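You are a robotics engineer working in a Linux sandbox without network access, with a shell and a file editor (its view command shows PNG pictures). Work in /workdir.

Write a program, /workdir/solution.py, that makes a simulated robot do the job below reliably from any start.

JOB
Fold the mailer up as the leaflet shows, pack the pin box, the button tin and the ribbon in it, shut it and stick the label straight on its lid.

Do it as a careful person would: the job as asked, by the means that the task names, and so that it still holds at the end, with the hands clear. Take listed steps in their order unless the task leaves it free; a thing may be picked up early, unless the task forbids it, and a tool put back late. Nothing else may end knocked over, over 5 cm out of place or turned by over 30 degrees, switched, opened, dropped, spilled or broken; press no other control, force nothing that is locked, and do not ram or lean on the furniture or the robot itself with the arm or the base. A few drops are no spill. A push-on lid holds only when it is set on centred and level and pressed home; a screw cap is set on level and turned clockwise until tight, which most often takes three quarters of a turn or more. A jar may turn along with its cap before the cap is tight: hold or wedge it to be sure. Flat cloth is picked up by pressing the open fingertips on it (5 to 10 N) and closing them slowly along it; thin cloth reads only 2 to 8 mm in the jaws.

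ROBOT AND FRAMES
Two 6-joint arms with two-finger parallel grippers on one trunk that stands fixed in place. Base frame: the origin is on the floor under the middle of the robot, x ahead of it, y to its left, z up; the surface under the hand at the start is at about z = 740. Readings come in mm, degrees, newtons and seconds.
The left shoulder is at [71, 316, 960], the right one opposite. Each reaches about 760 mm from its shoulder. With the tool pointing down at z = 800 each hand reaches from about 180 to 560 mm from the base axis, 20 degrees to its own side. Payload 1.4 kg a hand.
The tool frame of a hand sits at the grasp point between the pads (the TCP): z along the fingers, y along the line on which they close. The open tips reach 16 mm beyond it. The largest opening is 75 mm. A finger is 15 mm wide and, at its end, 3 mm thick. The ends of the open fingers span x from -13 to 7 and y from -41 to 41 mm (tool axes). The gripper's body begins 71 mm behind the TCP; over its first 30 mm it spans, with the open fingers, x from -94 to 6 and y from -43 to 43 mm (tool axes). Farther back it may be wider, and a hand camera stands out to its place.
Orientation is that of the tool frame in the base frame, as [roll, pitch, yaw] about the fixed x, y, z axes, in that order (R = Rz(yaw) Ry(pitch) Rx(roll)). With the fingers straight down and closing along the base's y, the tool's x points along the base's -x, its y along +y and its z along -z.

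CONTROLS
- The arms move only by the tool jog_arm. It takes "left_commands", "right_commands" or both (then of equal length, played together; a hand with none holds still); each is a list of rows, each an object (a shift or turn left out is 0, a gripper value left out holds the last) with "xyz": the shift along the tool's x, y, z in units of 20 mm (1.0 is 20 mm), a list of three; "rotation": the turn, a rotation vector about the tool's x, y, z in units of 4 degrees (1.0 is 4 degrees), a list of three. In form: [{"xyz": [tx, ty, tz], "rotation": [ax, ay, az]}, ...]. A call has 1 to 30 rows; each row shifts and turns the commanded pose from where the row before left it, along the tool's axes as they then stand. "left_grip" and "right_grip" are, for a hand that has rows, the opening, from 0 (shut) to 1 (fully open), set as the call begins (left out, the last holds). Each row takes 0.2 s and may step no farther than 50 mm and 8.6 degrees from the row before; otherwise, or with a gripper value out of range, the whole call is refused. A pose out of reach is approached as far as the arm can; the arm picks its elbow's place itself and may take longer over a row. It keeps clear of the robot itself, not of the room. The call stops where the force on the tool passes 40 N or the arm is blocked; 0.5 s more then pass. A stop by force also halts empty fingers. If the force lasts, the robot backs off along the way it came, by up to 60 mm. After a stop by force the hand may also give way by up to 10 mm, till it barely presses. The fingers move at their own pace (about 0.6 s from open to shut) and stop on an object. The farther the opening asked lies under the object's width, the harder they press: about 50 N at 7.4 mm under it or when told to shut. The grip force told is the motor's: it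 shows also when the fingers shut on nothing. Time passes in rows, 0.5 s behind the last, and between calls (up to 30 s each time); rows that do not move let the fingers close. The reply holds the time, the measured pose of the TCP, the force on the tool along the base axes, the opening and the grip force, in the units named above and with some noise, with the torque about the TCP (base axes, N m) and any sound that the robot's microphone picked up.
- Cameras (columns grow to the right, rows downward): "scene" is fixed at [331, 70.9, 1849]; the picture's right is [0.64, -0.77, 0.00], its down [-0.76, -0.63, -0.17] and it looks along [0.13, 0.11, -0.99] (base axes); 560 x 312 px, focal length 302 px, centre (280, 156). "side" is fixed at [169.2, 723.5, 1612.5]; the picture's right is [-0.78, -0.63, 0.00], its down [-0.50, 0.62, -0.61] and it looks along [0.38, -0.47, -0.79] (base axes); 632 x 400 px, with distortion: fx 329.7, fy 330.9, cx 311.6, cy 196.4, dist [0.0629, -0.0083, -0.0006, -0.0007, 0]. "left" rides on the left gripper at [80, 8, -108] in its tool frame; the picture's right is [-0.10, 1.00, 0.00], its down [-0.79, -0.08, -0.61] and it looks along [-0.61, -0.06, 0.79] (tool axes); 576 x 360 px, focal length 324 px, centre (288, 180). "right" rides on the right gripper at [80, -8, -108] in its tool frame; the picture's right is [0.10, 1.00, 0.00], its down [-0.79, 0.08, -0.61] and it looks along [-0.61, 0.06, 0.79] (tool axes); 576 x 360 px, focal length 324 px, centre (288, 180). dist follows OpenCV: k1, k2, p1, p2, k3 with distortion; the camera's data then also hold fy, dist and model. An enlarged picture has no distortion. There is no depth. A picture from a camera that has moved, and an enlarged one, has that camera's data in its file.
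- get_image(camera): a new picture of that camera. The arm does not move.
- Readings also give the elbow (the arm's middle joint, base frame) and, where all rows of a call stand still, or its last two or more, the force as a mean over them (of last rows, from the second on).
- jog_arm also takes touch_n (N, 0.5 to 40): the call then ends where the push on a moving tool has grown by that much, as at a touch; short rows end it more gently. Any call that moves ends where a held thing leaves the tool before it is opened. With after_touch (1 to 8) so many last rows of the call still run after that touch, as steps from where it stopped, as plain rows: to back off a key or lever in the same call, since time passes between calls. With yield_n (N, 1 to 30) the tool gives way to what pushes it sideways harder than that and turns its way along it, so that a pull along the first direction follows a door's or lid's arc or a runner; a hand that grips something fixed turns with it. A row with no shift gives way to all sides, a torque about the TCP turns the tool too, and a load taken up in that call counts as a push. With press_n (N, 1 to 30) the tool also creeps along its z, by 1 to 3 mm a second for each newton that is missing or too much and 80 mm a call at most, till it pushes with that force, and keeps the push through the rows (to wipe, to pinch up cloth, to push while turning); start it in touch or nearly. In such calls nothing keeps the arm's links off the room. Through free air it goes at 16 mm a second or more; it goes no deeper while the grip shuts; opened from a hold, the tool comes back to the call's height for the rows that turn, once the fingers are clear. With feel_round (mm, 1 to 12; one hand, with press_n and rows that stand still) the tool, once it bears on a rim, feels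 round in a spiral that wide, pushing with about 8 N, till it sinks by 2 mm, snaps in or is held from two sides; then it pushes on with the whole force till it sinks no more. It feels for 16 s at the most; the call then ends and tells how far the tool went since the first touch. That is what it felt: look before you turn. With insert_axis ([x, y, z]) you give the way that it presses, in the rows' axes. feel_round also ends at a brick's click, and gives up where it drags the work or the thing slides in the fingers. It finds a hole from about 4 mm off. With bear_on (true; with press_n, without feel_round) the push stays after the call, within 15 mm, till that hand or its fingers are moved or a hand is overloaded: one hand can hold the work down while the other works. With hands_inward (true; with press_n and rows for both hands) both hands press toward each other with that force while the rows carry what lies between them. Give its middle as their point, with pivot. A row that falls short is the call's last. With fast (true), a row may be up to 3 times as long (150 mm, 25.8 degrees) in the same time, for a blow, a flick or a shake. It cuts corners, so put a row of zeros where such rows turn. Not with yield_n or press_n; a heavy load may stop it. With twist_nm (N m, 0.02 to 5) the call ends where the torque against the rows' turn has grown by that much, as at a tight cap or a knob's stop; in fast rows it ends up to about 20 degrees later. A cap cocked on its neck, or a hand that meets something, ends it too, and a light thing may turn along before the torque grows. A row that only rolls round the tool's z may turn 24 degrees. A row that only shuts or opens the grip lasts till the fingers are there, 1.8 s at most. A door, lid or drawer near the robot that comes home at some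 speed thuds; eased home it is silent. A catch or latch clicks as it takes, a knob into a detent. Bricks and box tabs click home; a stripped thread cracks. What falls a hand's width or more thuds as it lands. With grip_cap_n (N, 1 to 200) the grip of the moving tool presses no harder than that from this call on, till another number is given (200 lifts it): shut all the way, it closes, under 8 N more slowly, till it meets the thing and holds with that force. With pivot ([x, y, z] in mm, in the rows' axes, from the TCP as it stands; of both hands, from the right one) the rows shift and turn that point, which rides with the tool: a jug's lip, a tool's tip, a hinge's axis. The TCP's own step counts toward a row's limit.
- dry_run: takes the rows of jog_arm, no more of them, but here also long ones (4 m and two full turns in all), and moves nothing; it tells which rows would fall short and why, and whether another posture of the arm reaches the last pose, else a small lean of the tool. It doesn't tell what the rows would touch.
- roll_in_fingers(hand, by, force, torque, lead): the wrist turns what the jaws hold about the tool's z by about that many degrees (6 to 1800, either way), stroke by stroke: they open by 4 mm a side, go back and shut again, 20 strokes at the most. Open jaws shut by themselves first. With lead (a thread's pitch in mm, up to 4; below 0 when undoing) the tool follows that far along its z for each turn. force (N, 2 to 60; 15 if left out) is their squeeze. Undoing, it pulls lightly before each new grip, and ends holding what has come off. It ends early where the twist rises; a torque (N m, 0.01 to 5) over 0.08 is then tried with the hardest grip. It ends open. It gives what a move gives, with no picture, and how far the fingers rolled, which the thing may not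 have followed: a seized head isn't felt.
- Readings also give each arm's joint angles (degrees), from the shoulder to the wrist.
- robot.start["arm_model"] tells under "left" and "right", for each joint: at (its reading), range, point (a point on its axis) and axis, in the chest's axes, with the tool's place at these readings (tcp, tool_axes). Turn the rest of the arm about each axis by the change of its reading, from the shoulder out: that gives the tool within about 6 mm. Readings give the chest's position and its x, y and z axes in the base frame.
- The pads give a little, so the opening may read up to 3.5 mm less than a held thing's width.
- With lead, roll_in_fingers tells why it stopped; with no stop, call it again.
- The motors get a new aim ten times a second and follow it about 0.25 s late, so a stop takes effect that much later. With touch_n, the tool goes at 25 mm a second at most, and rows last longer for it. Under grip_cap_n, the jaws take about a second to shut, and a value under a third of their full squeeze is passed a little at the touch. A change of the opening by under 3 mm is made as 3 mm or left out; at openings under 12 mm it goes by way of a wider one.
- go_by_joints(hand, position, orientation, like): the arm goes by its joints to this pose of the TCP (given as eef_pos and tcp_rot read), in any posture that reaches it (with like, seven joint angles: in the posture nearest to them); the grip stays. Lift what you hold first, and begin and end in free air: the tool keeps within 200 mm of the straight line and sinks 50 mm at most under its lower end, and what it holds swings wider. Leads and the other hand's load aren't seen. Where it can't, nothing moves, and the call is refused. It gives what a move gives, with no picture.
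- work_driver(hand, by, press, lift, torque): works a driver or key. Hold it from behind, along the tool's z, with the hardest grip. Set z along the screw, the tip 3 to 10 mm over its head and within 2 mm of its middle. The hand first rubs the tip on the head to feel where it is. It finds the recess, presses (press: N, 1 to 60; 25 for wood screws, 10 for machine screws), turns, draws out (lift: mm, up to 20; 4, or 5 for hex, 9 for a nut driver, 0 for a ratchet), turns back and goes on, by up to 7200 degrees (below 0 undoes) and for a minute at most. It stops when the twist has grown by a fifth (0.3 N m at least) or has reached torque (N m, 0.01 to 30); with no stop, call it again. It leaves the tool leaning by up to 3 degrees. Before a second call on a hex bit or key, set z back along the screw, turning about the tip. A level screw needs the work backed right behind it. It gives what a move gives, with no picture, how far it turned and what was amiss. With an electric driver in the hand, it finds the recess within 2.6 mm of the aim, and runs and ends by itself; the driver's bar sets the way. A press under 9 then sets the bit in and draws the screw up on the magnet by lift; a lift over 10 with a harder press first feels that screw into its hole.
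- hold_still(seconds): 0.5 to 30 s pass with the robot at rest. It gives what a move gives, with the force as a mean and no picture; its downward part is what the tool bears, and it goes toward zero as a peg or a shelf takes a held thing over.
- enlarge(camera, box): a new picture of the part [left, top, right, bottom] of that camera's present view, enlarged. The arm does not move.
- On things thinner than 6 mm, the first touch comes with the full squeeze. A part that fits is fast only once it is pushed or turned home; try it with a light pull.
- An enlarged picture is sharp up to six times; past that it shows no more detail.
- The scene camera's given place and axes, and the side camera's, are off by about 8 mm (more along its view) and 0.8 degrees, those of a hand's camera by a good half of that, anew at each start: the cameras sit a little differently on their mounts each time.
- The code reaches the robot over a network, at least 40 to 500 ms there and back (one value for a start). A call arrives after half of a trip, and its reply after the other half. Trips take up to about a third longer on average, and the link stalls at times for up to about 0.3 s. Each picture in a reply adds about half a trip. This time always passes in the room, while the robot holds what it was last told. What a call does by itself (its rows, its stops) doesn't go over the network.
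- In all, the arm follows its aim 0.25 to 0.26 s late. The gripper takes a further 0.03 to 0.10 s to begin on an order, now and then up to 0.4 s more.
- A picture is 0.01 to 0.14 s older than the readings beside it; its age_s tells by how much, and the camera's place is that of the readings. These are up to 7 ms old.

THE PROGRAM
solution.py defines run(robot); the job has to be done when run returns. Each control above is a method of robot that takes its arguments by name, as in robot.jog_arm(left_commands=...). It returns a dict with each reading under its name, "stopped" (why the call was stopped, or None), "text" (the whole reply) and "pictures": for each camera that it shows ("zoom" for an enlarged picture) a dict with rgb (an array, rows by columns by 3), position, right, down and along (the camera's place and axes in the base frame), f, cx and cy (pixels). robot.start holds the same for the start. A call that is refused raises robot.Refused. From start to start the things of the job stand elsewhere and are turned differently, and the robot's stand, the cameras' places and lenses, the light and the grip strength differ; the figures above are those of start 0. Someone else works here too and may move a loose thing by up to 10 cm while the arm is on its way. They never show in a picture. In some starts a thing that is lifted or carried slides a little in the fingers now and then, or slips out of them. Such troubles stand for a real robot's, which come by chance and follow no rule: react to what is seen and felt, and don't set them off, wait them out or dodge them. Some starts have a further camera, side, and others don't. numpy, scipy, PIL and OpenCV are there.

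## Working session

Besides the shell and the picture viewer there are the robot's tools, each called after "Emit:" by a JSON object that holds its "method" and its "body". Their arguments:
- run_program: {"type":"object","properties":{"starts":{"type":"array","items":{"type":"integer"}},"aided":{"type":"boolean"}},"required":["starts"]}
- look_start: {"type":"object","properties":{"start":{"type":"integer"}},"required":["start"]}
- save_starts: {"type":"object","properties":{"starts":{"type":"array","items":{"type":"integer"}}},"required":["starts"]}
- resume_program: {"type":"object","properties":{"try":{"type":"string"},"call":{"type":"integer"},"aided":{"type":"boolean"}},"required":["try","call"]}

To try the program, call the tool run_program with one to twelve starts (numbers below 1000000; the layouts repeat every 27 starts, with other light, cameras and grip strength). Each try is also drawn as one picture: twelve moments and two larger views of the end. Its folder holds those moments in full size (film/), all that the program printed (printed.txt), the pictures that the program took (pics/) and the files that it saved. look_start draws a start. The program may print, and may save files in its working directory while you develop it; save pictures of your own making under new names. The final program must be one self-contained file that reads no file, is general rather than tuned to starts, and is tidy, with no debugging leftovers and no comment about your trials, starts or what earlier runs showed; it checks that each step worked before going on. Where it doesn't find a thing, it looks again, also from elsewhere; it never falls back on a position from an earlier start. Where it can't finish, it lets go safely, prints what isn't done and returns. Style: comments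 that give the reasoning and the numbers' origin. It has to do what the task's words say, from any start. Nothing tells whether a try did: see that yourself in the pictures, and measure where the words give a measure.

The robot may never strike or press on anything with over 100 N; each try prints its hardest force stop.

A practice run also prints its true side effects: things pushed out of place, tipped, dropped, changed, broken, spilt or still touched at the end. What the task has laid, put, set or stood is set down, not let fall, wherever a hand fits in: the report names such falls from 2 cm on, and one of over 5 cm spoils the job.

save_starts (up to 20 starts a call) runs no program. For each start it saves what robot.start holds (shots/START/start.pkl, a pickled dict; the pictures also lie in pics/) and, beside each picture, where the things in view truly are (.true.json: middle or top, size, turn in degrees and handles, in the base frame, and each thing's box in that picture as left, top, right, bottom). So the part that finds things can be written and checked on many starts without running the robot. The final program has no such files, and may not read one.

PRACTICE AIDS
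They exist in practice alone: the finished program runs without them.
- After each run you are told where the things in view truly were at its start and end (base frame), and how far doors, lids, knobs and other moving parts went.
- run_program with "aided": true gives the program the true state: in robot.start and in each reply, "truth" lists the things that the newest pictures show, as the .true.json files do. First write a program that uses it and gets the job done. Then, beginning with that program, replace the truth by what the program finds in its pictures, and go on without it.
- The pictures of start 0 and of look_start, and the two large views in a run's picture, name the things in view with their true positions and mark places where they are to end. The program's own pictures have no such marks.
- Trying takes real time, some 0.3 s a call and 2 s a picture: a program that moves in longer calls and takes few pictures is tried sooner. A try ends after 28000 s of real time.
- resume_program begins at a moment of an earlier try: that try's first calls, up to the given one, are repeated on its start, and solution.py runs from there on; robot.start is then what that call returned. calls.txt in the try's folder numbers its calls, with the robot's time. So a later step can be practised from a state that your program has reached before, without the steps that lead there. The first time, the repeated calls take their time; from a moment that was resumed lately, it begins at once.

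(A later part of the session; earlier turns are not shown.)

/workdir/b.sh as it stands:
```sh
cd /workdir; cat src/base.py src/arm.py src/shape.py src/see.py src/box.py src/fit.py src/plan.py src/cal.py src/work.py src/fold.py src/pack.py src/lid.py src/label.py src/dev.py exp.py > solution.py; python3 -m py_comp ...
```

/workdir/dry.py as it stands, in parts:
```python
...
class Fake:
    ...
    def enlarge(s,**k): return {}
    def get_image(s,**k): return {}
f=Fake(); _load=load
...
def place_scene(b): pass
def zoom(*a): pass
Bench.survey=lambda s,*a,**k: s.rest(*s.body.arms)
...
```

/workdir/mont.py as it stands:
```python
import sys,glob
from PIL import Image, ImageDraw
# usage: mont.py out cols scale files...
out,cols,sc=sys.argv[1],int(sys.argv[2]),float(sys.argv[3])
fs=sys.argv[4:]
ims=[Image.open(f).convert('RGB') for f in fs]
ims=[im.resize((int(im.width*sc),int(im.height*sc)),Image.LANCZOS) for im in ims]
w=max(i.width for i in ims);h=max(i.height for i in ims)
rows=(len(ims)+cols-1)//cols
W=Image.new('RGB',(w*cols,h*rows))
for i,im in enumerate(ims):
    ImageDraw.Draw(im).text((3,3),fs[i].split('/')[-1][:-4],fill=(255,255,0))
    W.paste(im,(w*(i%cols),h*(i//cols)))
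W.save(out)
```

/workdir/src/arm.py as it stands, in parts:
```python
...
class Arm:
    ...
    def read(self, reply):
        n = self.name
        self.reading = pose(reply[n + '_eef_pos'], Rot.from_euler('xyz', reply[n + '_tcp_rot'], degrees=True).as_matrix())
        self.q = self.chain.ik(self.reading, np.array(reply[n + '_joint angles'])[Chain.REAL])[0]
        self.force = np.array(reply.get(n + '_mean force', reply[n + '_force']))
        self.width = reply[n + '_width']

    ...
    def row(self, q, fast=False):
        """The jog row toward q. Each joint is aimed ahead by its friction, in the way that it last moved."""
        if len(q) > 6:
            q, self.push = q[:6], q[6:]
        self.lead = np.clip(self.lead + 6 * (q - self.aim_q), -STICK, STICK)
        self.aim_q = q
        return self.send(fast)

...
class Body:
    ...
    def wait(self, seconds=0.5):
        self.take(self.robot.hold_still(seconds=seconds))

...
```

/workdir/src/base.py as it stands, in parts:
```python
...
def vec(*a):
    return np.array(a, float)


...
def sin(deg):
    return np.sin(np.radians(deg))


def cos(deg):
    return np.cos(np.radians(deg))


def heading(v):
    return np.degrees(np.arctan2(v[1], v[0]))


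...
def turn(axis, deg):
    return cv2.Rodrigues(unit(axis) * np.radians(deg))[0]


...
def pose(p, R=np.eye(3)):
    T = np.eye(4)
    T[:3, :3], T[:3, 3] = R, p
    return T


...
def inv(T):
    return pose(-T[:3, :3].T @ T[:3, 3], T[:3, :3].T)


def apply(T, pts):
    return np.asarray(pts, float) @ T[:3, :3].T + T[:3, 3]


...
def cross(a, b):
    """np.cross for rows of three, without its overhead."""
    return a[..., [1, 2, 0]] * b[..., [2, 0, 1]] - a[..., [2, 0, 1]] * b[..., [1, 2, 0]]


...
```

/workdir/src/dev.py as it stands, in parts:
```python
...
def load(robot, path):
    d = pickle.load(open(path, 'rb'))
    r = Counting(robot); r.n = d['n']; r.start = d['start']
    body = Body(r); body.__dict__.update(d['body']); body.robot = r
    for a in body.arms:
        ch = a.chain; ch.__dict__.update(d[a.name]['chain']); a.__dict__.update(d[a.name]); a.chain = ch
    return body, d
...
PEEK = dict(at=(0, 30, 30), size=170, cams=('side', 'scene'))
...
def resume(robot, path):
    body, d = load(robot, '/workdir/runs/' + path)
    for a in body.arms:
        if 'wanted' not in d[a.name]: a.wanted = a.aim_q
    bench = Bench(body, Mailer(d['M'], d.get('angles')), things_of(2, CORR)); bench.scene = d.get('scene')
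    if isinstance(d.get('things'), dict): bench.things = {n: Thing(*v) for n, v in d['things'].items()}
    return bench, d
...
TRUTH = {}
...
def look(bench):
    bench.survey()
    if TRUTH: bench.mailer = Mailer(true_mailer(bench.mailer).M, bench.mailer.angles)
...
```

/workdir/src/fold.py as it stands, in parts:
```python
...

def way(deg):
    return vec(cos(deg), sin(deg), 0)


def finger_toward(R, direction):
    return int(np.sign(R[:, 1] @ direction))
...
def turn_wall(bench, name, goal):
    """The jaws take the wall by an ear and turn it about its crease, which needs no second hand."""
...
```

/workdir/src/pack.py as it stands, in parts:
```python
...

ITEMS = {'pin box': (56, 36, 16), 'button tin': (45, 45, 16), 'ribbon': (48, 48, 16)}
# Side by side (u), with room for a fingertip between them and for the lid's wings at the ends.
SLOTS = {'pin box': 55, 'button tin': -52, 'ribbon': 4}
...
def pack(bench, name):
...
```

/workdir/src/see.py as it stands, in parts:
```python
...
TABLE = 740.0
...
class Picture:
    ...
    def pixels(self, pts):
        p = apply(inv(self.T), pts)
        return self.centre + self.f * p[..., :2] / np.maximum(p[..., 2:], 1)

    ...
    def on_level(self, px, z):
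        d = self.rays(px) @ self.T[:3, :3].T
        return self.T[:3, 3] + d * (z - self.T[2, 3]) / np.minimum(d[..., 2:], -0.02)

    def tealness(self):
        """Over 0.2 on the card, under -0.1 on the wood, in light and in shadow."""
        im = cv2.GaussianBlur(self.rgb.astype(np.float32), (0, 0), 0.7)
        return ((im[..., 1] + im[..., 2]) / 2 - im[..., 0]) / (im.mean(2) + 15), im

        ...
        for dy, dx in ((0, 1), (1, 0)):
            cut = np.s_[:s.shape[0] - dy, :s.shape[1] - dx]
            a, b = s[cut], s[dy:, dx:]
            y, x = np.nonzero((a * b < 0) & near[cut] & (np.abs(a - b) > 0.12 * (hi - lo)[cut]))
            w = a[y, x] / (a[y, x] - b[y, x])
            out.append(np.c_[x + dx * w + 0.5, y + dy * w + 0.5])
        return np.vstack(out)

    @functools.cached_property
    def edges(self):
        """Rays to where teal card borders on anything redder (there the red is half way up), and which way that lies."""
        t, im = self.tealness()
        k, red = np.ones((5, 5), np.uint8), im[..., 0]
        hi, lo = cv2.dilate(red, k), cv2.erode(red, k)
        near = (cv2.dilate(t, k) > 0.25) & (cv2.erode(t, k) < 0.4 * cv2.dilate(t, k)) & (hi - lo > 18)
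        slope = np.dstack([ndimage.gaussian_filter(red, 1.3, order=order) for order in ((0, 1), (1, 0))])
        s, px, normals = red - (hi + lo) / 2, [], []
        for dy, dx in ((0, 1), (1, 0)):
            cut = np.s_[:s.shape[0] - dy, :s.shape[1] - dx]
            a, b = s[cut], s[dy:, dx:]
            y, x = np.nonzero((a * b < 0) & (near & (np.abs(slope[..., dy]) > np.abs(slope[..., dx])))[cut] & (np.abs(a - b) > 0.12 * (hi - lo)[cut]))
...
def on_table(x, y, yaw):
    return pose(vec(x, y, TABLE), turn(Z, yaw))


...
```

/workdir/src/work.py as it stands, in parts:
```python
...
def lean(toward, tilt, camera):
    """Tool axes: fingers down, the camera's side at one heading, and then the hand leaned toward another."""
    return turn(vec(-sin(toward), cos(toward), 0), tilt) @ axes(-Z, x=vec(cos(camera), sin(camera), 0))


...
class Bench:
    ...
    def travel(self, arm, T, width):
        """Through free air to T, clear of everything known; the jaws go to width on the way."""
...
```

View /workdir/m1.png

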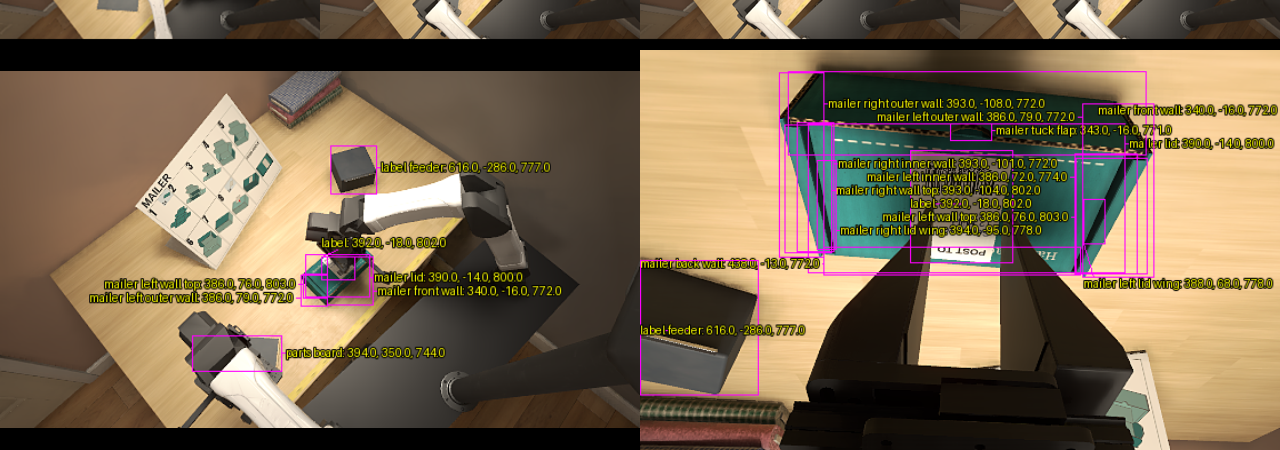

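View /workdir/m2.png

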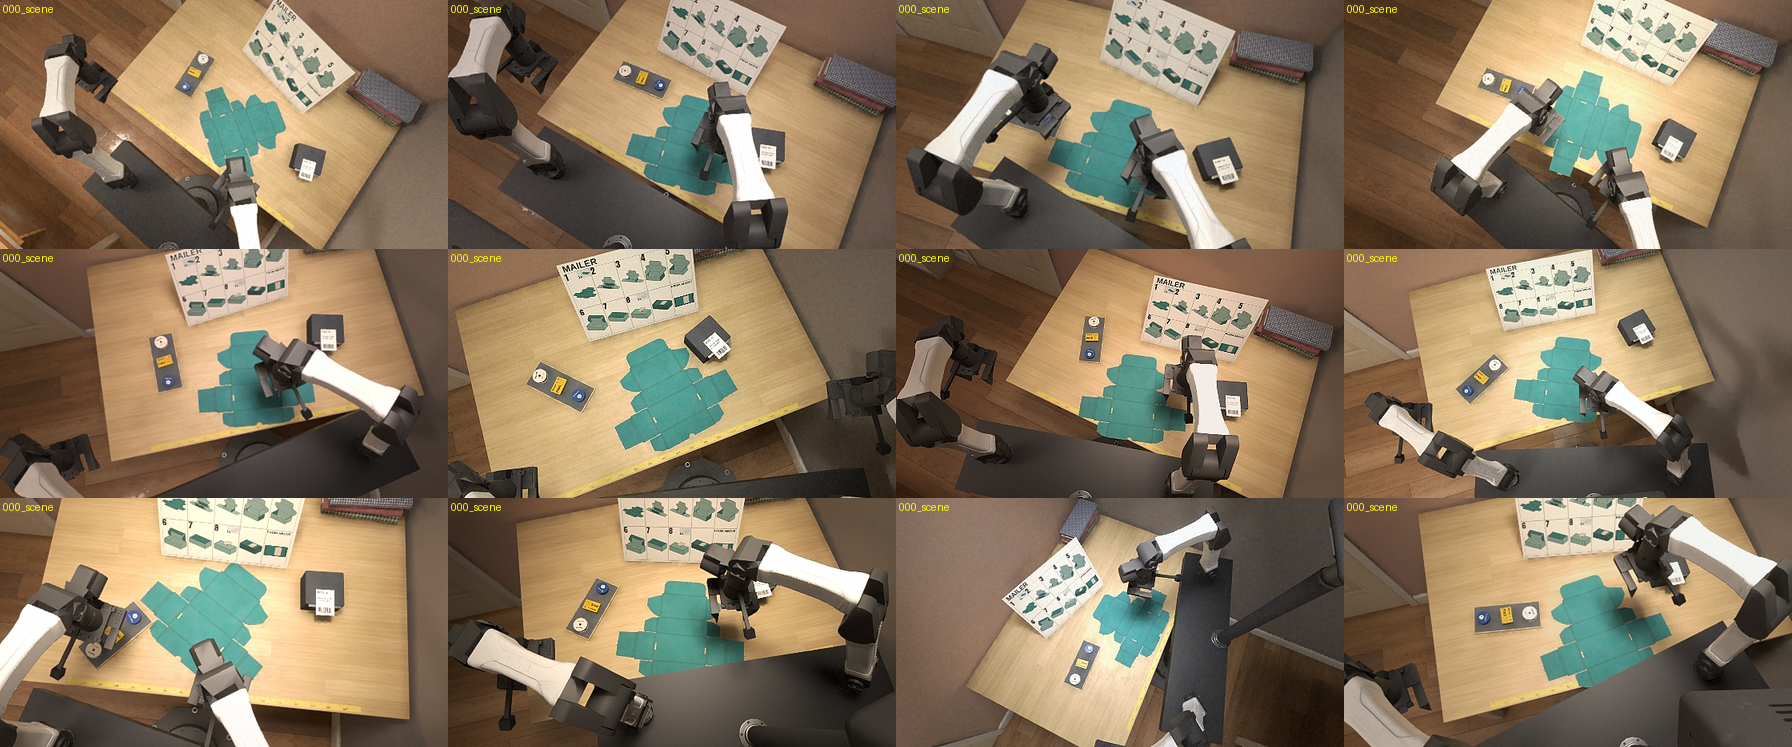

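```bash
cd /workdir && cut -c1-210 runs/064_start2/printed.txt | head -42; echo; cut -c1-200 runs/061_start2/printed.txt | head -14; echo;  cut -c1-200 runs/056_start2/printed.txt | head -30
```

```text
  * hold left {'u': 55, 'tilt': 42} {'card': 8}
  * fold the right front ear right {'toward': -21, 'tilt': 56} {'card': -2}
[364] [ 66.6 -19.3  11.5] [-2.3 -1.2 -1.4] tip [ 64.2 -24.6   8.5] w 0.0 f [ 0.4 -1.4  0.4]: F=89 B=87 rfe=150 lfe=-12 rbe=-23 LT=1 RI=20 | M -2.2 1.5 0.1 
  * fold the right back ear right {'toward': -28, 'tilt': 56} {'things': 6, 'card': -2}
[375] [65.1 21.1 11.3] [-2.3  1.2 -1.4] tip [64.9 21.9  8.6] w 0.0 f [-1.6  1.1 -0.3]: F=89 B=85 rfe=88 lfe=-12 rbe=137 RI=20 rw=-1 | M -2.2 1.6 0.1 
<385> at [390. -21.] -90 err 0.1 0.1 -0.3 tip -1 | F=73(70) B=83 rfe=85 lfe=-11 rbe=81 lbe=-16 RI=21 LI=19
  * hold right {'u': 55, 'tilt': 42} {'card': 9}
  * fold the right front ear left {'toward': -21, 'tilt': 50} {'things': 14, 'trunk': 10, 'card': 1}
[406] [ 66.7 -19.2  11.5] [-2.3 -1.2 -1.4] tip [ 64.5 -27.9   8.7] w 0.0 f [ 0.  -1.   0.5]: F=90 B=84 rfe=86 lfe=149 rbe=80 lbe=-14 LT=1 | M -2.2 -2.3 0.1 
  * fold the right back ear left {'toward': -36, 'tilt': 50} {'card': 0}
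[415] [64.6 23.1 14.6] [-2.3  1.2 -1.5] tip [64.4 17.9 12.2] w 0.0 f [-1.3  1.1 -0.1]: F=90 B=84 rfe=86 lfe=92 rbe=80 lbe=140 LT=1 | M -2.6 -2.4 0.4 
  * raise the right outer wall left {'toward': -15, 'tilt': 43, 'roll': -90} {'things': 4, 'card': 2}
[422] [98.5 -0.  43.5] tip [95.6  1.  45.4] w 0.0 f [-2.3 -0.2 -0.4]: F=90 rfe=86 lfe=90 rbe=80 lbe=90 LO=90 LT=1 LI=20 | M 0.5 -1.9 -0.6 
<432> at [391. -24.] -91 err 0.8 0.4 0.1 tip 0 | F=74 B=83 rfe=87 lfe=89 rbe=81 lbe=84(90) LO=50 RI=22 LI=20
SAVED e call 433
  * hold left {'u': 55, 'tilt': 34} {'card': 10}
  * raise the right outer wall right {'toward': -15, 'tilt': 55, 'roll': -90} {'card': 0}
[454] [98.  -0.  43.5] tip [93.8  0.5 52.6] w 0.0 f [-1.9  0.  -0.6]: F=90 rfe=89 lfe=88 rbe=88 lbe=82 RO=85 LO=49 LT=1 RI=25 | M -9.8 4.4 2.7 
  * roll the side right {'pitch': 42, 'v': 15} {'reach': 12, 'card': 0, 'touched': 8, 'arm': 0}
   (463) stopped in row 3 (right hand): the held thing left the tool; the commanded pose is now the measured one
   (472) heard: click
   (472) stopped in row 6 (right hand): the held thing left the tool; the commanded pose is now the measured one
[476] 8 15 tip [92.9 27.4 14.6] w 14.5 f [  0.9  -1.4 -14.1]: F=90 rfe=89 lfe=88 rbe=89 lbe=84 RO=90 LO=47 RT=82 LT=1 RI=98 | M 0.0 1.8 0.7 heard: click
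<487> at [389. -11.] -86 err 0.4 0.4 -0.4 tip 1 | F=87 B=88 rfe=91 lfe=88 rbe=89 lbe=84 RO=89 LO=47 RT=78(83) RI=98 LI=19
  * hold right {'u': 45, 'tilt': 42} {'card': 13}
  * roll the side left {'pitch': 42, 'v': 15} {'reach': -1, 'card': -2, 'touched': 8, 'arm': 12}
   (499) stopped in row 2 (left hand): the held thing left the tool; the commanded pose is now the measured one
   (503) stopped in row 4 (left hand): the held thing left the tool; the commanded pose is now the measured one
   (512) heard: click
   (512) stopped in row 6 (left hand): the held thing left the tool; the commanded pose is now the measured one
[516] 8 15 tip [90.8 25.2 15.6] w 14.2 f [  1.    0.2 -14.6]: F=90 rfe=89 lfe=89 lbe=89 RO=90 LO=90 RT=83 LT=82 RI=96 LI=98 | M -1.1 1.6 -1.1 heard: click
<527> at [392. -14.] -87 err 1.5 1.2 -0.5 tip 0 | F=89 B=90 rfe=89 lfe=89 rbe=89 lbe=86(89) RO=89 LO=89 RT=79(83) LT=80(83) RI=99 LI=100(97)
SAVED box call 528

  * hold left {'u': 60, 'tilt': 34} {'card': 9}
<317> at [390.  -1.] -90 err 0.9 -0.1 -0.1 tip -1 | F=74(71) B=76(79) rfe=25 lfe=-11 rbe=-15 lbe=-16(-14) RI=21 LI=19
  * fold the back wall left (48, -1, array([[ 76,84,93, 101, 110, 118, 126, 135, 143, 152, 160], [-16, -16, -16, -23, -23, -30, -37, -37, -44, -51, -51]])) {'table': 7, 'reach': 14}
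[327] shut tip [109.   63.6  33.5] w 2.0 f [ 0.2 -0.1 -0.8]: F=71 B=78 LID=-0 lfe=-12 lbe=-15 LI=18 | M -0.7 1.1 -1.0 
[331] held tip [98.9 21.4 33.3] w 2.3 f [  0.3   0.1 -15.3]: F=71 B=151 lfe=-12 lbe=-48 LO=3 LI=18 | M 2.7 -15.0 -5.7 tilt 3 
<339> at [372.  10.] -103 err -0.5 -0.0 -0.3 tip -1 | F=74 B=90 rfe=24 lfe=-12 rbe=-23 lbe=-16 RI=20 LI=18
SAVED b call 340
  * hold left {'u': 60, 'tilt': 34} {'card': 9}
[351] held tip [ 60.4 -48.7  40.6] w 2.6 f [-0.  -0.  -8.6]: F=90 B=89 lfe=-12 lbe=-14 LO=0 LT=1 LI=18 | M 1.1 -0.4 -0.1 
[356] carried tip [ 61.9 -48.8  41.6] w 2.6 f [-0.  -0.3 -8.4]: F=90 B=88 rfe=24 lfe=-12 lbe=-14 LT=1 LI=18 | M -2.5 -0.3 -0.3 
  * fold the right front ear right {'toward': -13, 'tilt': 56} {'card': -3}
[364] [ 66.5 -19.4  10.4] [-2.9 -1.3  0. ] tip [ 61.7 -23.2  15.4] w 0.0 f [-1.2 -0.6 -0.2]: F=90 B=88 rfe=150 lfe=-12 rbe=-23 lbe=-14 LT=1 | M -0.1 0.7 0.2 
  * fold the right back ear right {'toward': -28, 'tilt': 56} {'card': -2}
[376] [65.  21.6 11.5] [-2.9  1.3 -0. ] tip [57.1 23.5 18.3] w 0.0 f [0.6 0.8 1.3]: F=90 B=81 rfe=89 lfe=-12 rbe=148 LT=1 rw=-1 | M -0.2 0.3 0.2 

scene 531.7505760796316 [-1.3  1.7  1.5]
<190> at [405. -34.] -91 err -0.1 -0.3 -0.1 tip 0 | rfe=24 rbe=18 lbe=30(28) RI=25 LI=19
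  * fold the back wall left (8, 1, array([[-0,9, 18, 26, 35, 44, 53, 62], [30, 30, 30, 30, 30, 37, 51, 51]])) {'table': 14, 'card': 5}
[200] shut tip [108.3  90.2  14.5] w 2.0 f [-1.6  0.9 -2.1]: lbe=30 LI=19 | M 6.4 -0.8 -0.8 
[203] held tip [93.8 49.4 48.8] w 2.0 f [-1.3  3.7 -7.7]: B=60 lbe=47 LI=19 | M 16.8 3.4 2.0 
[206] off: B=30 lbe=29 LI=19 | M 13.6 0.6 -0.7 
<211> at [406. -48.] -92 err -0.2 -0.1 0.1 tip -1 | B=28 rfe=26(22) rbe=23(17) lbe=30 RI=25 LI=20
  * fold the back wall left (24, 1, array([[30, 38, 47, 56, 64, 73, 82], [41, 27, 27, 27, 27, 27, 27]])) {'table': 7, 'card': 0}
[221] shut tip [103.   73.7  31.4] w 2.0 f [ 0.3  0.1 -1.1]: B=29 LID=-1 lbe=40 LI=19 | M 0.1 -1.1 -0.3 
[224] held tip [106.7  44.2  41. ] w 2.0 f [-1.1  1.2 -5.8]: B=81 LID=-1 lbe=26 LI=19 | M 1.0 0.1 0.7 
[227] off: B=42 LID=-1 lbe=26 LI=19 | M 0.8 -0.9 0.1 
<232> at [405. -49.] -92 err 0.1 0.5 -0.0 tip -1 | B=40 rfe=25(22) rbe=39(17) lbe=26 RI=25 LI=20
  * fold the back wall right (56, -1, array([[ 54,63,71,80,89,98, 107, 116, 125, 133, 142, 151, 160], [ 17,17,10,10,10,10, 3, -11, -18, -25, -32, -46, -53]])) {'card': 9, 'reach': 3, 'aim': 6}
[242] shut tip [108.1  64.9  35.1] w 2.0 f [ 0.2  0.2 -1.1]: B=53 LID=0 rfe=22 rbe=17 RO=1 RI=24 rw=1 | M -3.1 -2.4 0.6 
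[245] held tip [94.  18.8 35.9] w 2.0 f [ -0.2   2.1 -11.3]: F=1 B=150 LID=0 rfe=22 rbe=-51 RO=4 RI=24 rw=1 | M -10.7 -22.2 6.9 tilt 5 
[248] off: F=1 B=88 LID=-1 rfe=22 rbe=-14 RO=1 RT=0 RI=24 rw=1 | M -9.3 28.6 -14.1 
<253> at [432. -40.] -105 err 0.2 -2.3 0.7 tip -1 | F=4(1) B=89 LID=-4(-1) rfe=23 lfe=-3(0) rbe=-13 lbe=70(26) RI=24 LI=19
SAVED b call 254
  * fold the front wall right (16, -1, array([[13, 22, 30, 39, 48], [46, 39, 46, 46, 53]])) {'card': 3, 'aim': 8}
[264] shut tip [ 97.9 -77.   27.8] w 2.0 f [ 2.7 -0.2 -0.1]: F=3 B=84 rfe=45 lfe=0 rbe=-14 RI=24 rw=1 | M -6.9 17.8 -7.3 
[267] held tip [ 97.8 -54.3  43.7] w 2.0 f [ 0.7 -1.  -4.4]: F=36 B=84 rfe=55 rbe=-14 RI=24 rw=1 | M -7.0 16.2 -6.2 
[270] off: F=15 B=83 rfe=30 rbe=-14 RT=-1 RI=21 rw=1 | M -5.2 18.3 -8.1 
<275> at [453. -41.] -114 err 0.3 0.3 -0.3 tip -1 | F=18(15) B=81 rfe=30 rbe=-14 lbe=26 RI=22 LI=18
  * fold the front wall left (48, -1, array([[ 15,23,32,41,49,58,67,75,84,92, 101, 110, 118, 127], [ 12,12,12, 6, 6,-2,-2,-2,-2,-2,-8, -16, -22, -30]])) {'table': 3, 'things': 11, 'reach': 4, 'aim': 6
[284] shut tip [108.3 -85.1  15. ] w 2.0 f [-0.1  0.7 -0.8]: F=15 B=80 rfe=30 lfe=12 lbe=-14 LI=18 | M 2.2 0.5 -0.3 
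[287] held tip [105.9 -29.7  38.9] w 2.0 f [ 0.1 -0.7 -6.3]: F=124 B=81 lfe=-32 lbe=-14 LO=3 LI=18 | M 3.1 4.4 -1.9 tilt 3 
[290] off: F=73 B=81 lfe=-12 lbe=-14 LO=1 LI=18 | M 4.1 3.9 -2.2 
<295> at [454. -46.] -116 err 0.5 -0.4 -0.4 tip -1 | F=76(73) B=78 rfe=24 lfe=-11 rbe=-14 lbe=26(-14) RI=21 LI=17
SAVED f call 296
```

```bash
cd /workdir && cat > exp.py <<'E'
def watch(bench):
    L = bench.body.left; out = []
    bench.travel(L, pose(vec(330, 170, 900), lean(120, 20, 150)), 75)
    for t in (0.5, 10, 20, 30, 30, 30):
        bench.body.wait(t); r = bench.body.robot; r.get_image(camera='left')
        out.append(f"{r.last['time']:.0f}s B={TRUTH['mailer back wall']['now']} F={TRUTH.get('mailer front wall', {}).get('now')}")
    print(' | '.join(out))
def run(robot):
    bench, d = resume(robot, '061_start2/b.pkl'); L, R = arms = bench.body.arms; PEEK['cams'] = ('side',)
    watch(bench); look(bench)
    w = bench.body.wait; bench.body.wait = lambda s=0.5: w(30 if s == 7 else s)
    turn_wall(bench, 'back wall', 160); watch(bench)
E
sh b.sh; sed -i "s/    def get_image(s,\*\*k): return {}/    def get_image(s,**k): return {'time':0,'truth':[{'name':'mailer back wall','now':88}]}/; s/^def zoom/def look(b): b.survey()\ndef zoom/" dry.py; timeout 300 python3 dry.py | tail
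```

```text
0s B=88 F=None | 0s B=88 F=None | 0s B=88 F=None | 0s B=88 F=None | 0s B=88 F=None | 0s B=88 F=None
  * fold the back wall left (48, -1, array([[ 90,99, 108, 116, 125, 134, 143, 151, 160], [-14, -21, -21, -28, -35, -42, -42, -49, -49]])) {'card': 12}
0s B=88 F=None | 0s B=88 F=None | 0s B=88 F=None | 0s B=88 F=None | 0s B=88 F=None | 0s B=88 F=None
dry ok 2.8 s
```

Emit:
{"method": "resume_program", "body": {"try": "061_start2", "call": 340, "aided": true}}

```text
start 2: the program crashed; ended at 650 s after 3 calls; force stops 0; side effects: none; picture: runs/076_start2/film.png
truly, at the start (base frame, mm): mailer middle [342.0, -5.0, 741.0], turned -86.0 degrees; pin box middle [394.0, 351.0, 756.0], turned 142.0 degrees; mailer inside top [346.0, -5.0, 743.0], turned -86.0 degrees; button tin middle [448.0, 407.0, 756.0], turned 124.0 degrees; ribbon middle [339.0, 294.0, 756.0], turned 156.0 degrees; label middle [576.0, -270.0, 815.0], turned -113.0 degrees; mailer front wall middle [263.0, -11.0, 741.0], turned to 0.0 degrees (shut 90.0, open 0.0); mailer right front ear middle [273.0, -122.0, 741.0], turned to -0.0 degrees (shut 90.0, open 0.0); mailer right outer wall middle [351.0, -129.0, 741.0], turned to -0.0 degrees (shut 90.0, open 0.0); mailer left front ear middle [256.0, 100.0, 741.0], turned to -0.0 degrees (shut 90.0, open 0.0); mailer back wall middle [422.0, 1.0, 741.0], turned to -0.0 degrees (shut 90.0, open 0.0); mailer right wall top middle [354.0, -162.0, 741.0], turned to -0.0 degrees (shut 90.0, open 0.0); mailer left outer wall middle [333.0, 119.0, 741.0], turned to -0.0 degrees (shut 90.0, open 0.0); mailer right back ear middle [428.0, -110.0, 741.0], turned to 0.0 degrees (shut 90.0, open 0.0); mailer right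 inner wall middle [356.0, -195.0, 741.0], turned to -0.0 degrees (shut 90.0, open 0.0); mailer left wall top middle [330.0, 153.0, 741.0], turned to -0.0 degrees (shut 90.0, open 0.0)
truly, at the end (base frame, mm): mailer middle [370.0, 12.0, 742.0], turned -103.0 degrees; pin box middle [394.0, 351.0, 756.0], turned 142.0 degrees; mailer inside top [374.0, 11.0, 743.0], turned -103.0 degrees; button tin middle [448.0, 407.0, 756.0], turned 124.0 degrees; ribbon middle [339.0, 294.0, 756.0], turned 156.0 degrees; label middle [576.0, -270.0, 815.0], turned -113.0 degrees; mailer left lid wing middle [441.0, 103.0, 850.0], turned to 0.1 degrees (shut 90.0, open 0.0); mailer left front ear middle [335.0, 135.0, 768.0], turned to -11.6 degrees (shut 90.0, open 0.0); mailer left inner wall middle [414.0, 196.0, 752.0], turned to 18.3 degrees (shut 90.0, open 0.0); mailer left wall top middle [407.0, 166.0, 742.0], turned to 0.7 degrees (shut 90.0, open 0.0); mailer left outer wall middle [399.0, 133.0, 742.0], turned to 0.5 degrees (shut 90.0, open 0.0); mailer tuck flap middle [417.0, 1.0, 924.0], turned to -0.0 degrees (shut 90.0, open 0.0); mailer left back ear middle [448.0, 108.0, 771.0], turned to -14.2 degrees (shut 90.0, open 0.0); mailer lid middle [417.0, 1.0, 850.0], turned to 0.1 degrees (shut 90.0, open 0.0); mailer front wall middle [313.0, 26.0, 770.0], turned to 71.2 degrees (shut 90.0, open 0.0); mailer back wall middle [418.0, 1.0, 772.0], turned to 90.4 degrees (shut 90.0, open 0.0)
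truly, parts that move: mailer front wall turns from 90 (shut) to 0 (open) degrees: 0 at the start, 0 to 123.8 on the way, 71.2 at the end; mailer right front ear turns from 90 (shut) to 0 (open) degrees: -0 at the start, -0 to 55 on the way, 23.6 at the end; mailer right outer wall turns from 90 (shut) to 0 (open) degrees: -0 at the start, -0.2 to 4.5 on the way, -0.2 at the end; mailer left front ear turns from 90 (shut) to 0 (open) degrees: -0 at the start, -32.4 to 11.9 on the way, -11.6 at the end; mailer back wall turns from 90 (shut) to 0 (open) degrees: -0 at the start, -0.1 to 151.2 on the way, 90.4 at the end; mailer right wall top turns from 90 (shut) to 0 (open) degrees: -0 at the start, -0.7 to 6.3 on the way, 0.1 at the end; mailer left outer wall turns from 90 (shut) to 0 (open) degrees: -0 at the start, -0.1 to 3.3 on the way, 0.5 at the end; mailer right back ear turns from 90 (shut) to 0 (open) degrees: 0 at the start, -50.9 to 47.5 on the way, -22.9 at the end
Traceback (most recent call last):
  File "solution.py", line 1964, in run
    watch(bench); look(bench)
    ~~~~~^^^^^^^
  File "solution.py", line 1960, in watch
    out.append(f"{r.last['time']:.0f}s B={TRUTH['mailer back wall']['now']} F={TRUTH.get('mailer front wall', {}).get('now')}")
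                  ~~~~~~^^^^^^^^
KeyError: 'time'
```

```bash
cd /workdir && sed -i "s/{r.last\['time'\]:.0f}s/{t}s/" exp.py; sh b.sh
```

```text
(no output)
```

Emit:
{"method": "resume_program", "body": {"try": "061_start2", "call": 340, "aided": true}}

```text
start 2: the program ran to its end; ended at 975 s after 46 calls; force stops 0; side effects: none; picture: runs/077_start2/film.png
truly, at the start (base frame, mm): mailer middle [342.0, -5.0, 741.0], turned -86.0 degrees; pin box middle [394.0, 351.0, 756.0], turned 142.0 degrees; mailer inside top [346.0, -5.0, 743.0], turned -86.0 degrees; button tin middle [448.0, 407.0, 756.0], turned 124.0 degrees; ribbon middle [339.0, 294.0, 756.0], turned 156.0 degrees; label middle [576.0, -270.0, 815.0], turned -113.0 degrees; mailer front wall middle [263.0, -11.0, 741.0], turned to 0.0 degrees (shut 90.0, open 0.0); mailer right front ear middle [273.0, -122.0, 741.0], turned to -0.0 degrees (shut 90.0, open 0.0); mailer right outer wall middle [351.0, -129.0, 741.0], turned to -0.0 degrees (shut 90.0, open 0.0); mailer left front ear middle [256.0, 100.0, 741.0], turned to -0.0 degrees (shut 90.0, open 0.0); mailer back wall middle [422.0, 1.0, 741.0], turned to -0.0 degrees (shut 90.0, open 0.0); mailer right wall top middle [354.0, -162.0, 741.0], turned to -0.0 degrees (shut 90.0, open 0.0); mailer left outer wall middle [333.0, 119.0, 741.0], turned to -0.0 degrees (shut 90.0, open 0.0); mailer right back ear middle [428.0, -110.0, 741.0], turned to 0.0 degrees (shut 90.0, open 0.0); mailer right inner wall middle [356.0, -195.0, 741.0], turned to -0.0 degrees (shut 90.0, open 0.0); mailer left wall top middle [330.0, 153.0, 741.0], turned to -0.0 degrees (shut 90.0, open 0.0)
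truly, at the end (base frame, mm): mailer middle [341.0, 32.0, 742.0], turned -121.0 degrees; pin box middle [394.0, 351.0, 756.0], turned 142.0 degrees; mailer inside top [344.0, 30.0, 743.0], turned -121.0 degrees; button tin middle [448.0, 407.0, 756.0], turned 124.0 degrees; ribbon middle [339.0, 294.0, 756.0], turned 156.0 degrees; label middle [576.0, -270.0, 815.0], turned -113.0 degrees; mailer left front ear middle [343.0, 159.0, 768.0], turned to -11.2 degrees (shut 90.0, open 0.0); mailer left lid wing middle [434.0, 98.0, 850.0], turned to 0.1 degrees (shut 90.0, open 0.0); mailer tuck flap middle [380.0, 9.0, 924.0], turned to -0.0 degrees (shut 90.0, open 0.0); mailer front wall middle [290.0, 62.0, 770.0], turned to 70.8 degrees (shut 90.0, open 0.0); mailer lid middle [381.0, 8.0, 850.0], turned to -0.2 degrees (shut 90.0, open 0.0); mailer left outer wall middle [403.0, 139.0, 742.0], turned to 0.7 degrees (shut 90.0, open 0.0); mailer left wall top middle [421.0, 168.0, 742.0], turned to 1.2 degrees (shut 90.0, open 0.0); mailer left inner wall middle [436.0, 195.0, 753.0], turned to 18.3 degrees (shut 90.0, open 0.0); mailer left back ear middle [443.0, 100.0, 771.0], turned to -14.9 degrees (shut 90.0, open 0.0); mailer back wall middle [382.0, 7.0, 772.0], turned to 90.9 degrees (shut 90.0, open 0.0)
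truly, parts that move: mailer front wall turns from 90 (shut) to 0 (open) degrees: 0 at the start, 0 to 71.2 on the way, 70.8 at the end; mailer right front ear turns from 90 (shut) to 0 (open) degrees: -0 at the start, -0 to 23.6 on the way, 23.6 at the end; mailer right outer wall turns from 90 (shut) to 0 (open) degrees: -0 at the start, -0 to -0 on the way, -0 at the end; mailer left front ear turns from 90 (shut) to 0 (open) degrees: -0 at the start, -11.6 to -0 on the way, -11.2 at the end; mailer back wall turns from 90 (shut) to 0 (open) degrees: -0 at the start, -0 to 151.6 on the way, 90.9 at the end; mailer right wall top turns from 90 (shut) to 0 (open) degrees: -0 at the start, -0 to 0.1 on the way, 0.1 at the end; mailer left outer wall turns from 90 (shut) to 0 (open) degrees: -0 at the start, -0 to 4.8 on the way, 0.7 at the end; mailer right back ear turns from 90 (shut) to 0 (open) degrees: 0 at the start, -22.9 to 0 on the way, -22.9 at the end
0.5s B=90.4 F=71.2 | 10s B=90.4 F=71.2 | 20s B=90.4 F=71.2 | 30s B=90.4 F=71.2 | 30s B=90.4 F=71.2 | 30s B=90.4 F=71.2
<357> at [372.  10.] -103 err -0.6 -0.1 -0.3 tip -1 | F=74(71) B=89 rfe=24 lfe=-12 rbe=-23 lbe=-16 RI=20 LI=17
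  * fold the back wall left (56, -1, array([[ 89,98, 107, 116, 125, 134, 142, 151, 160], [-16, -23, -23, -30, -37, -37, -44, -51, -51]])) {'card': 12}
[367] shut tip [108.8  53.2  35.1] w 2.3 f [ 0.3  0.2 -0.6]: F=71 B=90 lfe=-12 lbe=-15 LO=0 LT=1 LI=18 | M -0.3 0.4 -0.2 
[370] held tip [97.8 20.7 32.1] w 2.3 f [  0.4   0.7 -11.9]: F=71 B=152 lfe=-11 lbe=-48 LO=3 LT=1 LI=18 | M 4.0 -16.8 -5.4 tilt 3 
0.5s B=90.9 F=70.8 | 10s B=90.9 F=70.8 | 20s B=90.9 F=70.8 | 30s B=90.9 F=70.8 | 30s B=90.9 F=70.8 | 30s B=90.9 F=70.8
```

```bash
cd /workdir
grep -E "above|lifted|down" runs/065_start2/printed.txt | cut -c1-20; ls runs/065_start2/*.jpg | tr '\n' ' '; python3 mont.py m1.png 3 0.8 $(ls runs/065_start2/s*_{left,right}.jpg | sed -n '1p;4p;5p;8p;9p;12p')
```

```text
[534] above tip [-35
[544] lifted tip [-3
[559] down [53.9 -1.
[569] above tip [-41
[579] lifted tip [-4
[594] down [-50.9  -
[606] above tip [-30
[616] lifted tip [-3
[631] down [3.9 8.6 
runs/065_start2/s534_left.jpg runs/065_start2/s541_left.jpg runs/065_start2/s544_left.jpg runs/065_start2/s559_left.jpg runs/065_start2/s559_side.jpg runs/065_start2/s569_left.jpg runs/065_start2/s576_left.jpg runs/065_start2/s579_left.jpg runs/065_start2/s594_left.jpg runs/065_start2/s594_side.jpg runs/065_start2/s606_right.jpg runs/065_start2/s613_right.jpg runs/065_start2/s616_right.jpg runs/065_start2/s631_right.jpg runs/065_start2/s631_side.jpg 
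```

View /workdir/m1.png

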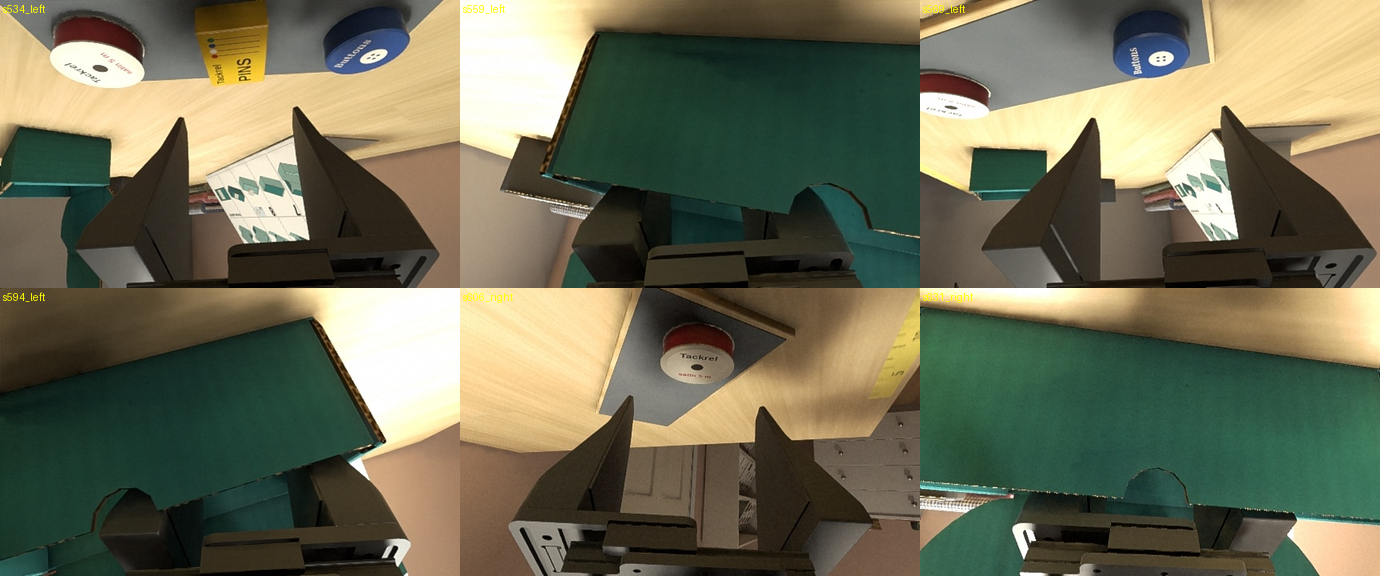

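```bash
cd /workdir && cat > src/find.py <<'E'


# ---------------------------------------------------------------------------------------------- seeing the other things

ITEMS = {'pin box': (56, 36, 16), 'button tin': (45, 45, 16), 'ribbon': (48, 48, 16)}
SIZES = {**ITEMS, 'label': (55, 80, 0), 'board': (100, 230, 8), 'feeder': (120, 118, 75)}
# What each thing has more of than its surroundings, from the logarithms of red, green and blue: these keep their
# differences in light and shadow. The clipping leaves out the wood's own yellow and the card's blue.
MARKS = {'pin box': lambda r, g, b: np.maximum((r + g) / 2 - b, 0.65),
         'button tin': lambda r, g, b: np.maximum(b - g, 0.05),
         'ribbon': lambda r, g, b: np.minimum(r, b),
         'label': lambda r, g, b: np.minimum(r, b),
         'board': lambda r, g, b: b - r}


class Outline:
    """Finds a thing of known size that stands on the plane of the frame F, by the contrast across its outline."""

    def __init__(self, name, pics, F):
        self.F, self.size = F, vec(*SIZES[name])
        self.views = [(pic, MARKS[name](*pic.logs)) for pic in pics]
        self.round = self.size[0] == self.size[1]
        self.wall = self.size[2] * (name in ('pin box', 'button tin'))      # these two have their colour on their sides too
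        if self.round:
            self.out = np.array([way(deg) for deg in range(0, 360, 9)])
            self.points = self.out * self.size / 2
        else:
            self.out = np.repeat([X, Y, -X, -Y], 10, axis=0)
            self.points = (self.out + cross(self.out, Z) * np.tile(np.linspace(-0.85, 0.85, 10), 4)[:, None]) * self.size / 2

    def shown(self, pic, mark, pts):
        px = pic.pixels(apply(self.F, pts)) - 0.5
        return ndimage.map_coordinates(mark, [px[..., 1], px[..., 0]], order=1, mode='nearest')

    def scores(self, poses, step):
        """For each x, y, yaw: the share of the outline that stands out over this step (mm), in each picture."""
        c, s = (f(poses[:, 2])[:, None, None] for f in (cos, sin))
        pts, out = (c * a - s * cross(a, Z) for a in (self.points, self.out))
        pts, shares = pts + poses[:, None] * vec(1, 1, 0) + self.size[2] * Z, []
        for pic, mark in self.views:
            edge = pts - self.wall * Z * (((apply(inv(self.F), pic.T[:3, 3]) - pts) * out).sum(2, keepdims=True) > 0)
            contrast = self.shown(pic, mark, edge - step * out) - self.shown(pic, mark, edge + step * out)
            shares.append((contrast / (np.abs(contrast) + 0.15)).mean(1))
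        return np.array(shares)

    def refine(self, x, reach, sway=90):
        """The best x, y, yaw within reach (mm) and sway (degrees) of x, and its score."""
        for step in (5, 2.5, 1.2, 0.5):
            turned = np.degrees(2 * step / self.size.max())
            grid = [by * np.arange(-np.ceil(far / by), np.ceil(far / by) + 1) for far, by in ((reach, step), (reach, step), (sway * (not self.round), turned))]
            poses = x + np.array(list(itertools.product(*grid)))
            x, reach, sway = poses[self.scores(poses, max(step, 1.5)).sum(0).argmax()], 1.5 * step, 1.5 * turned
        return x, self.scores(x[None], 3).max()

    def candidates(self, reach, count=3):
        """Likely poses within reach of the frame's origin, the best first."""
        grid = np.arange(-reach, reach + 1, 7.0)
        poses = np.array(list(itertools.product(grid, grid, [0])))
        scores = np.max([self.scores(poses + yaw * Z, 9).sum(0) for yaw in ([0] if self.round else (0, 45, 90, 135))], axis=0)
        found = []
        for _ in range(3 * count):
            best = poses[scores.argmax()]
            scores[np.linalg.norm(poses - best, axis=1) < 40] = -9
            found.append(self.refine(best, 10))
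        return [x for x, _ in sorted(found, key=lambda pair: -pair[1])[:count]]

    def placed(self, x):
        return self.F @ pose(x * vec(1, 1, 0), turn(Z, x[2]))


def largest(mask):
    _, parts, stats, _ = cv2.connectedComponentsWithStats(np.uint8(mask))
    return np.uint8(parts == 1 + np.argmax(np.r_[stats[1:, 4], 0]))


def table_and_leaflet(pic, M):
    """The corners of the table as far as it shows, and the foot of the leaflet, which leans back behind the blank."""
    r, g, b = pic.logs
    card, k = largest(pic.tealness()[0] > 0.2), np.ones((3, 3), np.uint8)
    beside = (cv2.dilate(card, k, iterations=8) > cv2.dilate(card, k, iterations=2)) & (r - b > 0.3)
    warm, bright = np.median((r - b)[beside]), np.median(g[beside])
    wood = cv2.morphologyEx(np.uint8((r - b > warm - 0.2) & (g > bright - 0.3)), cv2.MORPH_OPEN, k)
    flat = pic.on_level(np.dstack(np.meshgrid(*map(np.arange, pic.size))) + 0.5, TABLE)
    table = cv2.convexHull(np.float32(flat[largest(wood | cv2.dilate(card, k, iterations=2)) > 0][:, :2]))
    paper = (r - b < warm - 0.17) & (r > g - 0.06) & (g > bright - 0.25) & (flat[..., 0] > M[0, 3] + 100) & (np.abs(flat[..., 1] - M[1, 3]) < 600)
    sheet = flat[largest(cv2.morphologyEx(np.uint8(paper), cv2.MORPH_OPEN, k)) > 0]
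    if len(sheet) < 500:
        return table, None
    corners = cv2.approxPolyDP(cv2.convexHull(np.float32(sheet[:, :2])), 9, True)[:, 0]
    feet = [on_table(*(a + c) / 2, heading(c - a)) for a, c in zip(corners, np.roll(corners, -1, 0)) if a[1] - c[1] > 200]
    return table, min(feet, key=lambda T: T[0, 3], default=None)
E
python3 - <<'E'
s=open('src/see.py').read()
s=s.replace('''    def tealness(self):''','''    @functools.cached_property
    def logs(self):
        return np.log(cv2.GaussianBlur(self.rgb.astype(np.float32), (0, 0), 0.7) + 12).transpose(2, 0, 1)

    def tealness(self):''')
open('src/see.py','w').write(s)
s=open('src/pack.py').read()
s=s.replace("ITEMS = {'pin box': (56, 36, 16), 'button tin': (45, 45, 16), 'ribbon': (48, 48, 16)}\n","")
open('src/pack.py','w').write(s)
s=open('src/fold.py').read()
w='''def way(deg):
    return vec(cos(deg), sin(deg), 0)


'''
s=s.replace(w,''); open('src/fold.py','w').write(s)
s=open('src/base.py').read(); s=s.replace('def heading(v):',w+'def heading(v):'); open('src/base.py','w').write(s)
E
sed -i 's#src/fit.py#src/fit.py src/find.py#' b.sh; sh b.sh
cat > t2.py <<'E'
from lib import *
import json,glob,time
tiles=[]; LAY={}
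for i in range(27):
    st=pickle.load(open(f'shots/{i}/start.pkl','rb')); pic=Picture(st['pictures']['scene'])
    th={t['name']: t for t in json.load(open(glob.glob(f'/workdir/shots/{i}/pics/*scene.true.json')[0]))['things']}
    M=on_table(*th['mailer']['centre'][:2],th['mailer']['yaw']); im=pic.rgb.copy(); row=[]; t0=time.time()
    for n in (*ITEMS,'label'):
        o=Outline(n,[pic],pose(vec(450,M[1,3]+(-300 if n=='label' else 300),815 if n=='label' else 748)))
        c=o.candidates(350); d=[np.linalg.norm(o.placed(x)[:2,3]-th[n]['centre'][:2]) for x in c]; sc=o.scores(np.array(c),4)[0]
        row.append(' '.join(f"{s:.2f}{'*' if e<40 else ' '}" for s,e in zip(sc[:2],d)))
    tab,leaf=table_and_leaflet(pic,M); LAY[i]=(M,tab,leaf)
    cv2.polylines(im,[np.int32(pic.pixels(np.c_[tab[:,0],np.full(len(tab),740)]))],True,(255,0,0),2)
    if leaf is not None: cv2.polylines(im,[np.int32(pic.pixels(apply(leaf,[(-190,0,0),(190,0,0),(190,170,230),(-190,170,230)])))],True,(0,0,255),2)
    print(i,' | '.join(row),None if leaf is None else (leaf[:2,3].round(),round(heading(leaf[:,0]))),round(time.time()-t0))
    tiles.append(cv2.resize(im,(300,168),interpolation=cv2.INTER_AREA))
pickle.dump(LAY,open('lay.pkl','wb'))
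tiles+=[tiles[0]*0]*3
cv2.imwrite('m1.png',np.vstack([np.hstack(tiles[k:k+6]) for k in range(0,30,6)])[...,::-1])
E
timeout 550 python3 t2.py
```

```text
0 0.29* 0.16  | 0.47* 0.09  | 0.77* 0.53  | 0.82* 0.56  (array([794., 200.]), -100) 1
1 0.44* 0.35* | 0.61* 0.14  | 0.80* 0.54  | 0.79* 0.48  (array([686.,  96.]), -92) 1
2 0.23* 0.20* | 0.57* 0.00  | 0.82* 0.52  | 0.83* 0.67  (array([714.,  37.]), -66) 1
3 0.01  0.00  | 0.19* 0.00  | 0.53  0.48  | 0.86* 0.49  (array([680., 205.]), -88) 1
4 0.19* 0.18  | 0.00  0.00  | 0.71* 0.56  | 0.66* 0.64  (array([654., 130.]), -90) 1
5 0.34* 0.28* | 0.65* 0.00  | 0.83* 0.51  | 0.86* 0.60  (array([749.,  67.]), -99) 1
6 0.30* 0.16* | 0.52* 0.00  | 0.82* 0.53  | 0.65* 0.61  (array([ 738., -114.]), -86) 1
7 0.25* 0.17* | 0.23* 0.00  | 0.79* 0.48  | 0.84* 0.60  (array([765., 231.]), -77) 1
8 0.26* 0.24* | 0.46* 0.00  | 0.79* 0.51  | 0.79* 0.57  (array([751.,  18.]), -103) 1
9 0.16* 0.12* | 0.53* 0.00  | 0.78* 0.51  | 0.82* 0.65  (array([639., 228.]), -71) 1
10 0.45* 0.29* | 0.60* 0.00  | 0.80* 0.50  | 0.84* 0.58  (array([ 701., -131.]), -94) 1
11 0.50  0.30  | 0.59  0.00  | 0.82  0.47  | 0.86  0.44  (array([698., 189.]), -79) 1
12 0.37* 0.30* | 0.55* 0.00  | 0.80* 0.49  | 0.86* 0.60  (array([ 610., -334.]), -94) 1
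13 0.41* 0.27* | 0.59* 0.00  | 0.83* 0.51  | 0.58  0.51  (array([746.,  40.]), -86) 1
14 0.42* 0.31* | 0.61* 0.00  | 0.80* 0.50  | 0.84* 0.56  (array([751., 153.]), -81) 1
15 0.33* 0.21* | 0.60* 0.00  | 0.80* 0.48  | 0.86* 0.67  (array([705., 189.]), -80) 1
16 0.42* 0.23  | 0.61* 0.18  | 0.81* 0.53  | 0.58* 0.59  (array([660.,  58.]), -63) 1
17 0.55* 0.33* | 0.63* 0.14* | 0.84* 0.53  | 0.88* 0.62  (array([767., -46.]), -99) 1
18 0.44* 0.30* | 0.51* 0.00  | 0.80* 0.51  | 0.75* 0.72  (array([720., -30.]), -88) 1
19 0.41* 0.25* | 0.63* 0.12* | 0.82* 0.52  | 0.88* 0.60  (array([724.,  63.]), -82) 1
20 0.62* 0.27* | 0.55* 0.00  | 0.83* 0.49  | 0.68* 0.61  (array([601., 173.]), -101) 1
21 0.21* 0.15* | 0.59* 0.11* | 0.83* 0.54  | 0.86* 0.61  (array([688., -67.]), -92) 1
22 0.48* 0.33* | 0.58* 0.12* | 0.81* 0.51  | 0.86* 0.66  (array([ 693., -152.]), -101) 1
23 0.31* 0.13  | 0.54* 0.00  | 0.82* 0.55  | 0.87* 0.49  (array([703., 101.]), -88) 1
24 0.53* 0.31  | 0.60* 0.00  | 0.79* 0.52  | 0.83* 0.49  (array([611.,  87.]), -88) 1
25 0.00  0.00  | 0.37* 0.06  | 0.80* 0.47  | 0.62  0.57  (array([640., -25.]), -122) 1
26 0.37* 0.28* | 0.60* 0.00  | 0.81* 0.48  | 0.66* 0.52  (array([ 632., -184.]), -114) 1
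```

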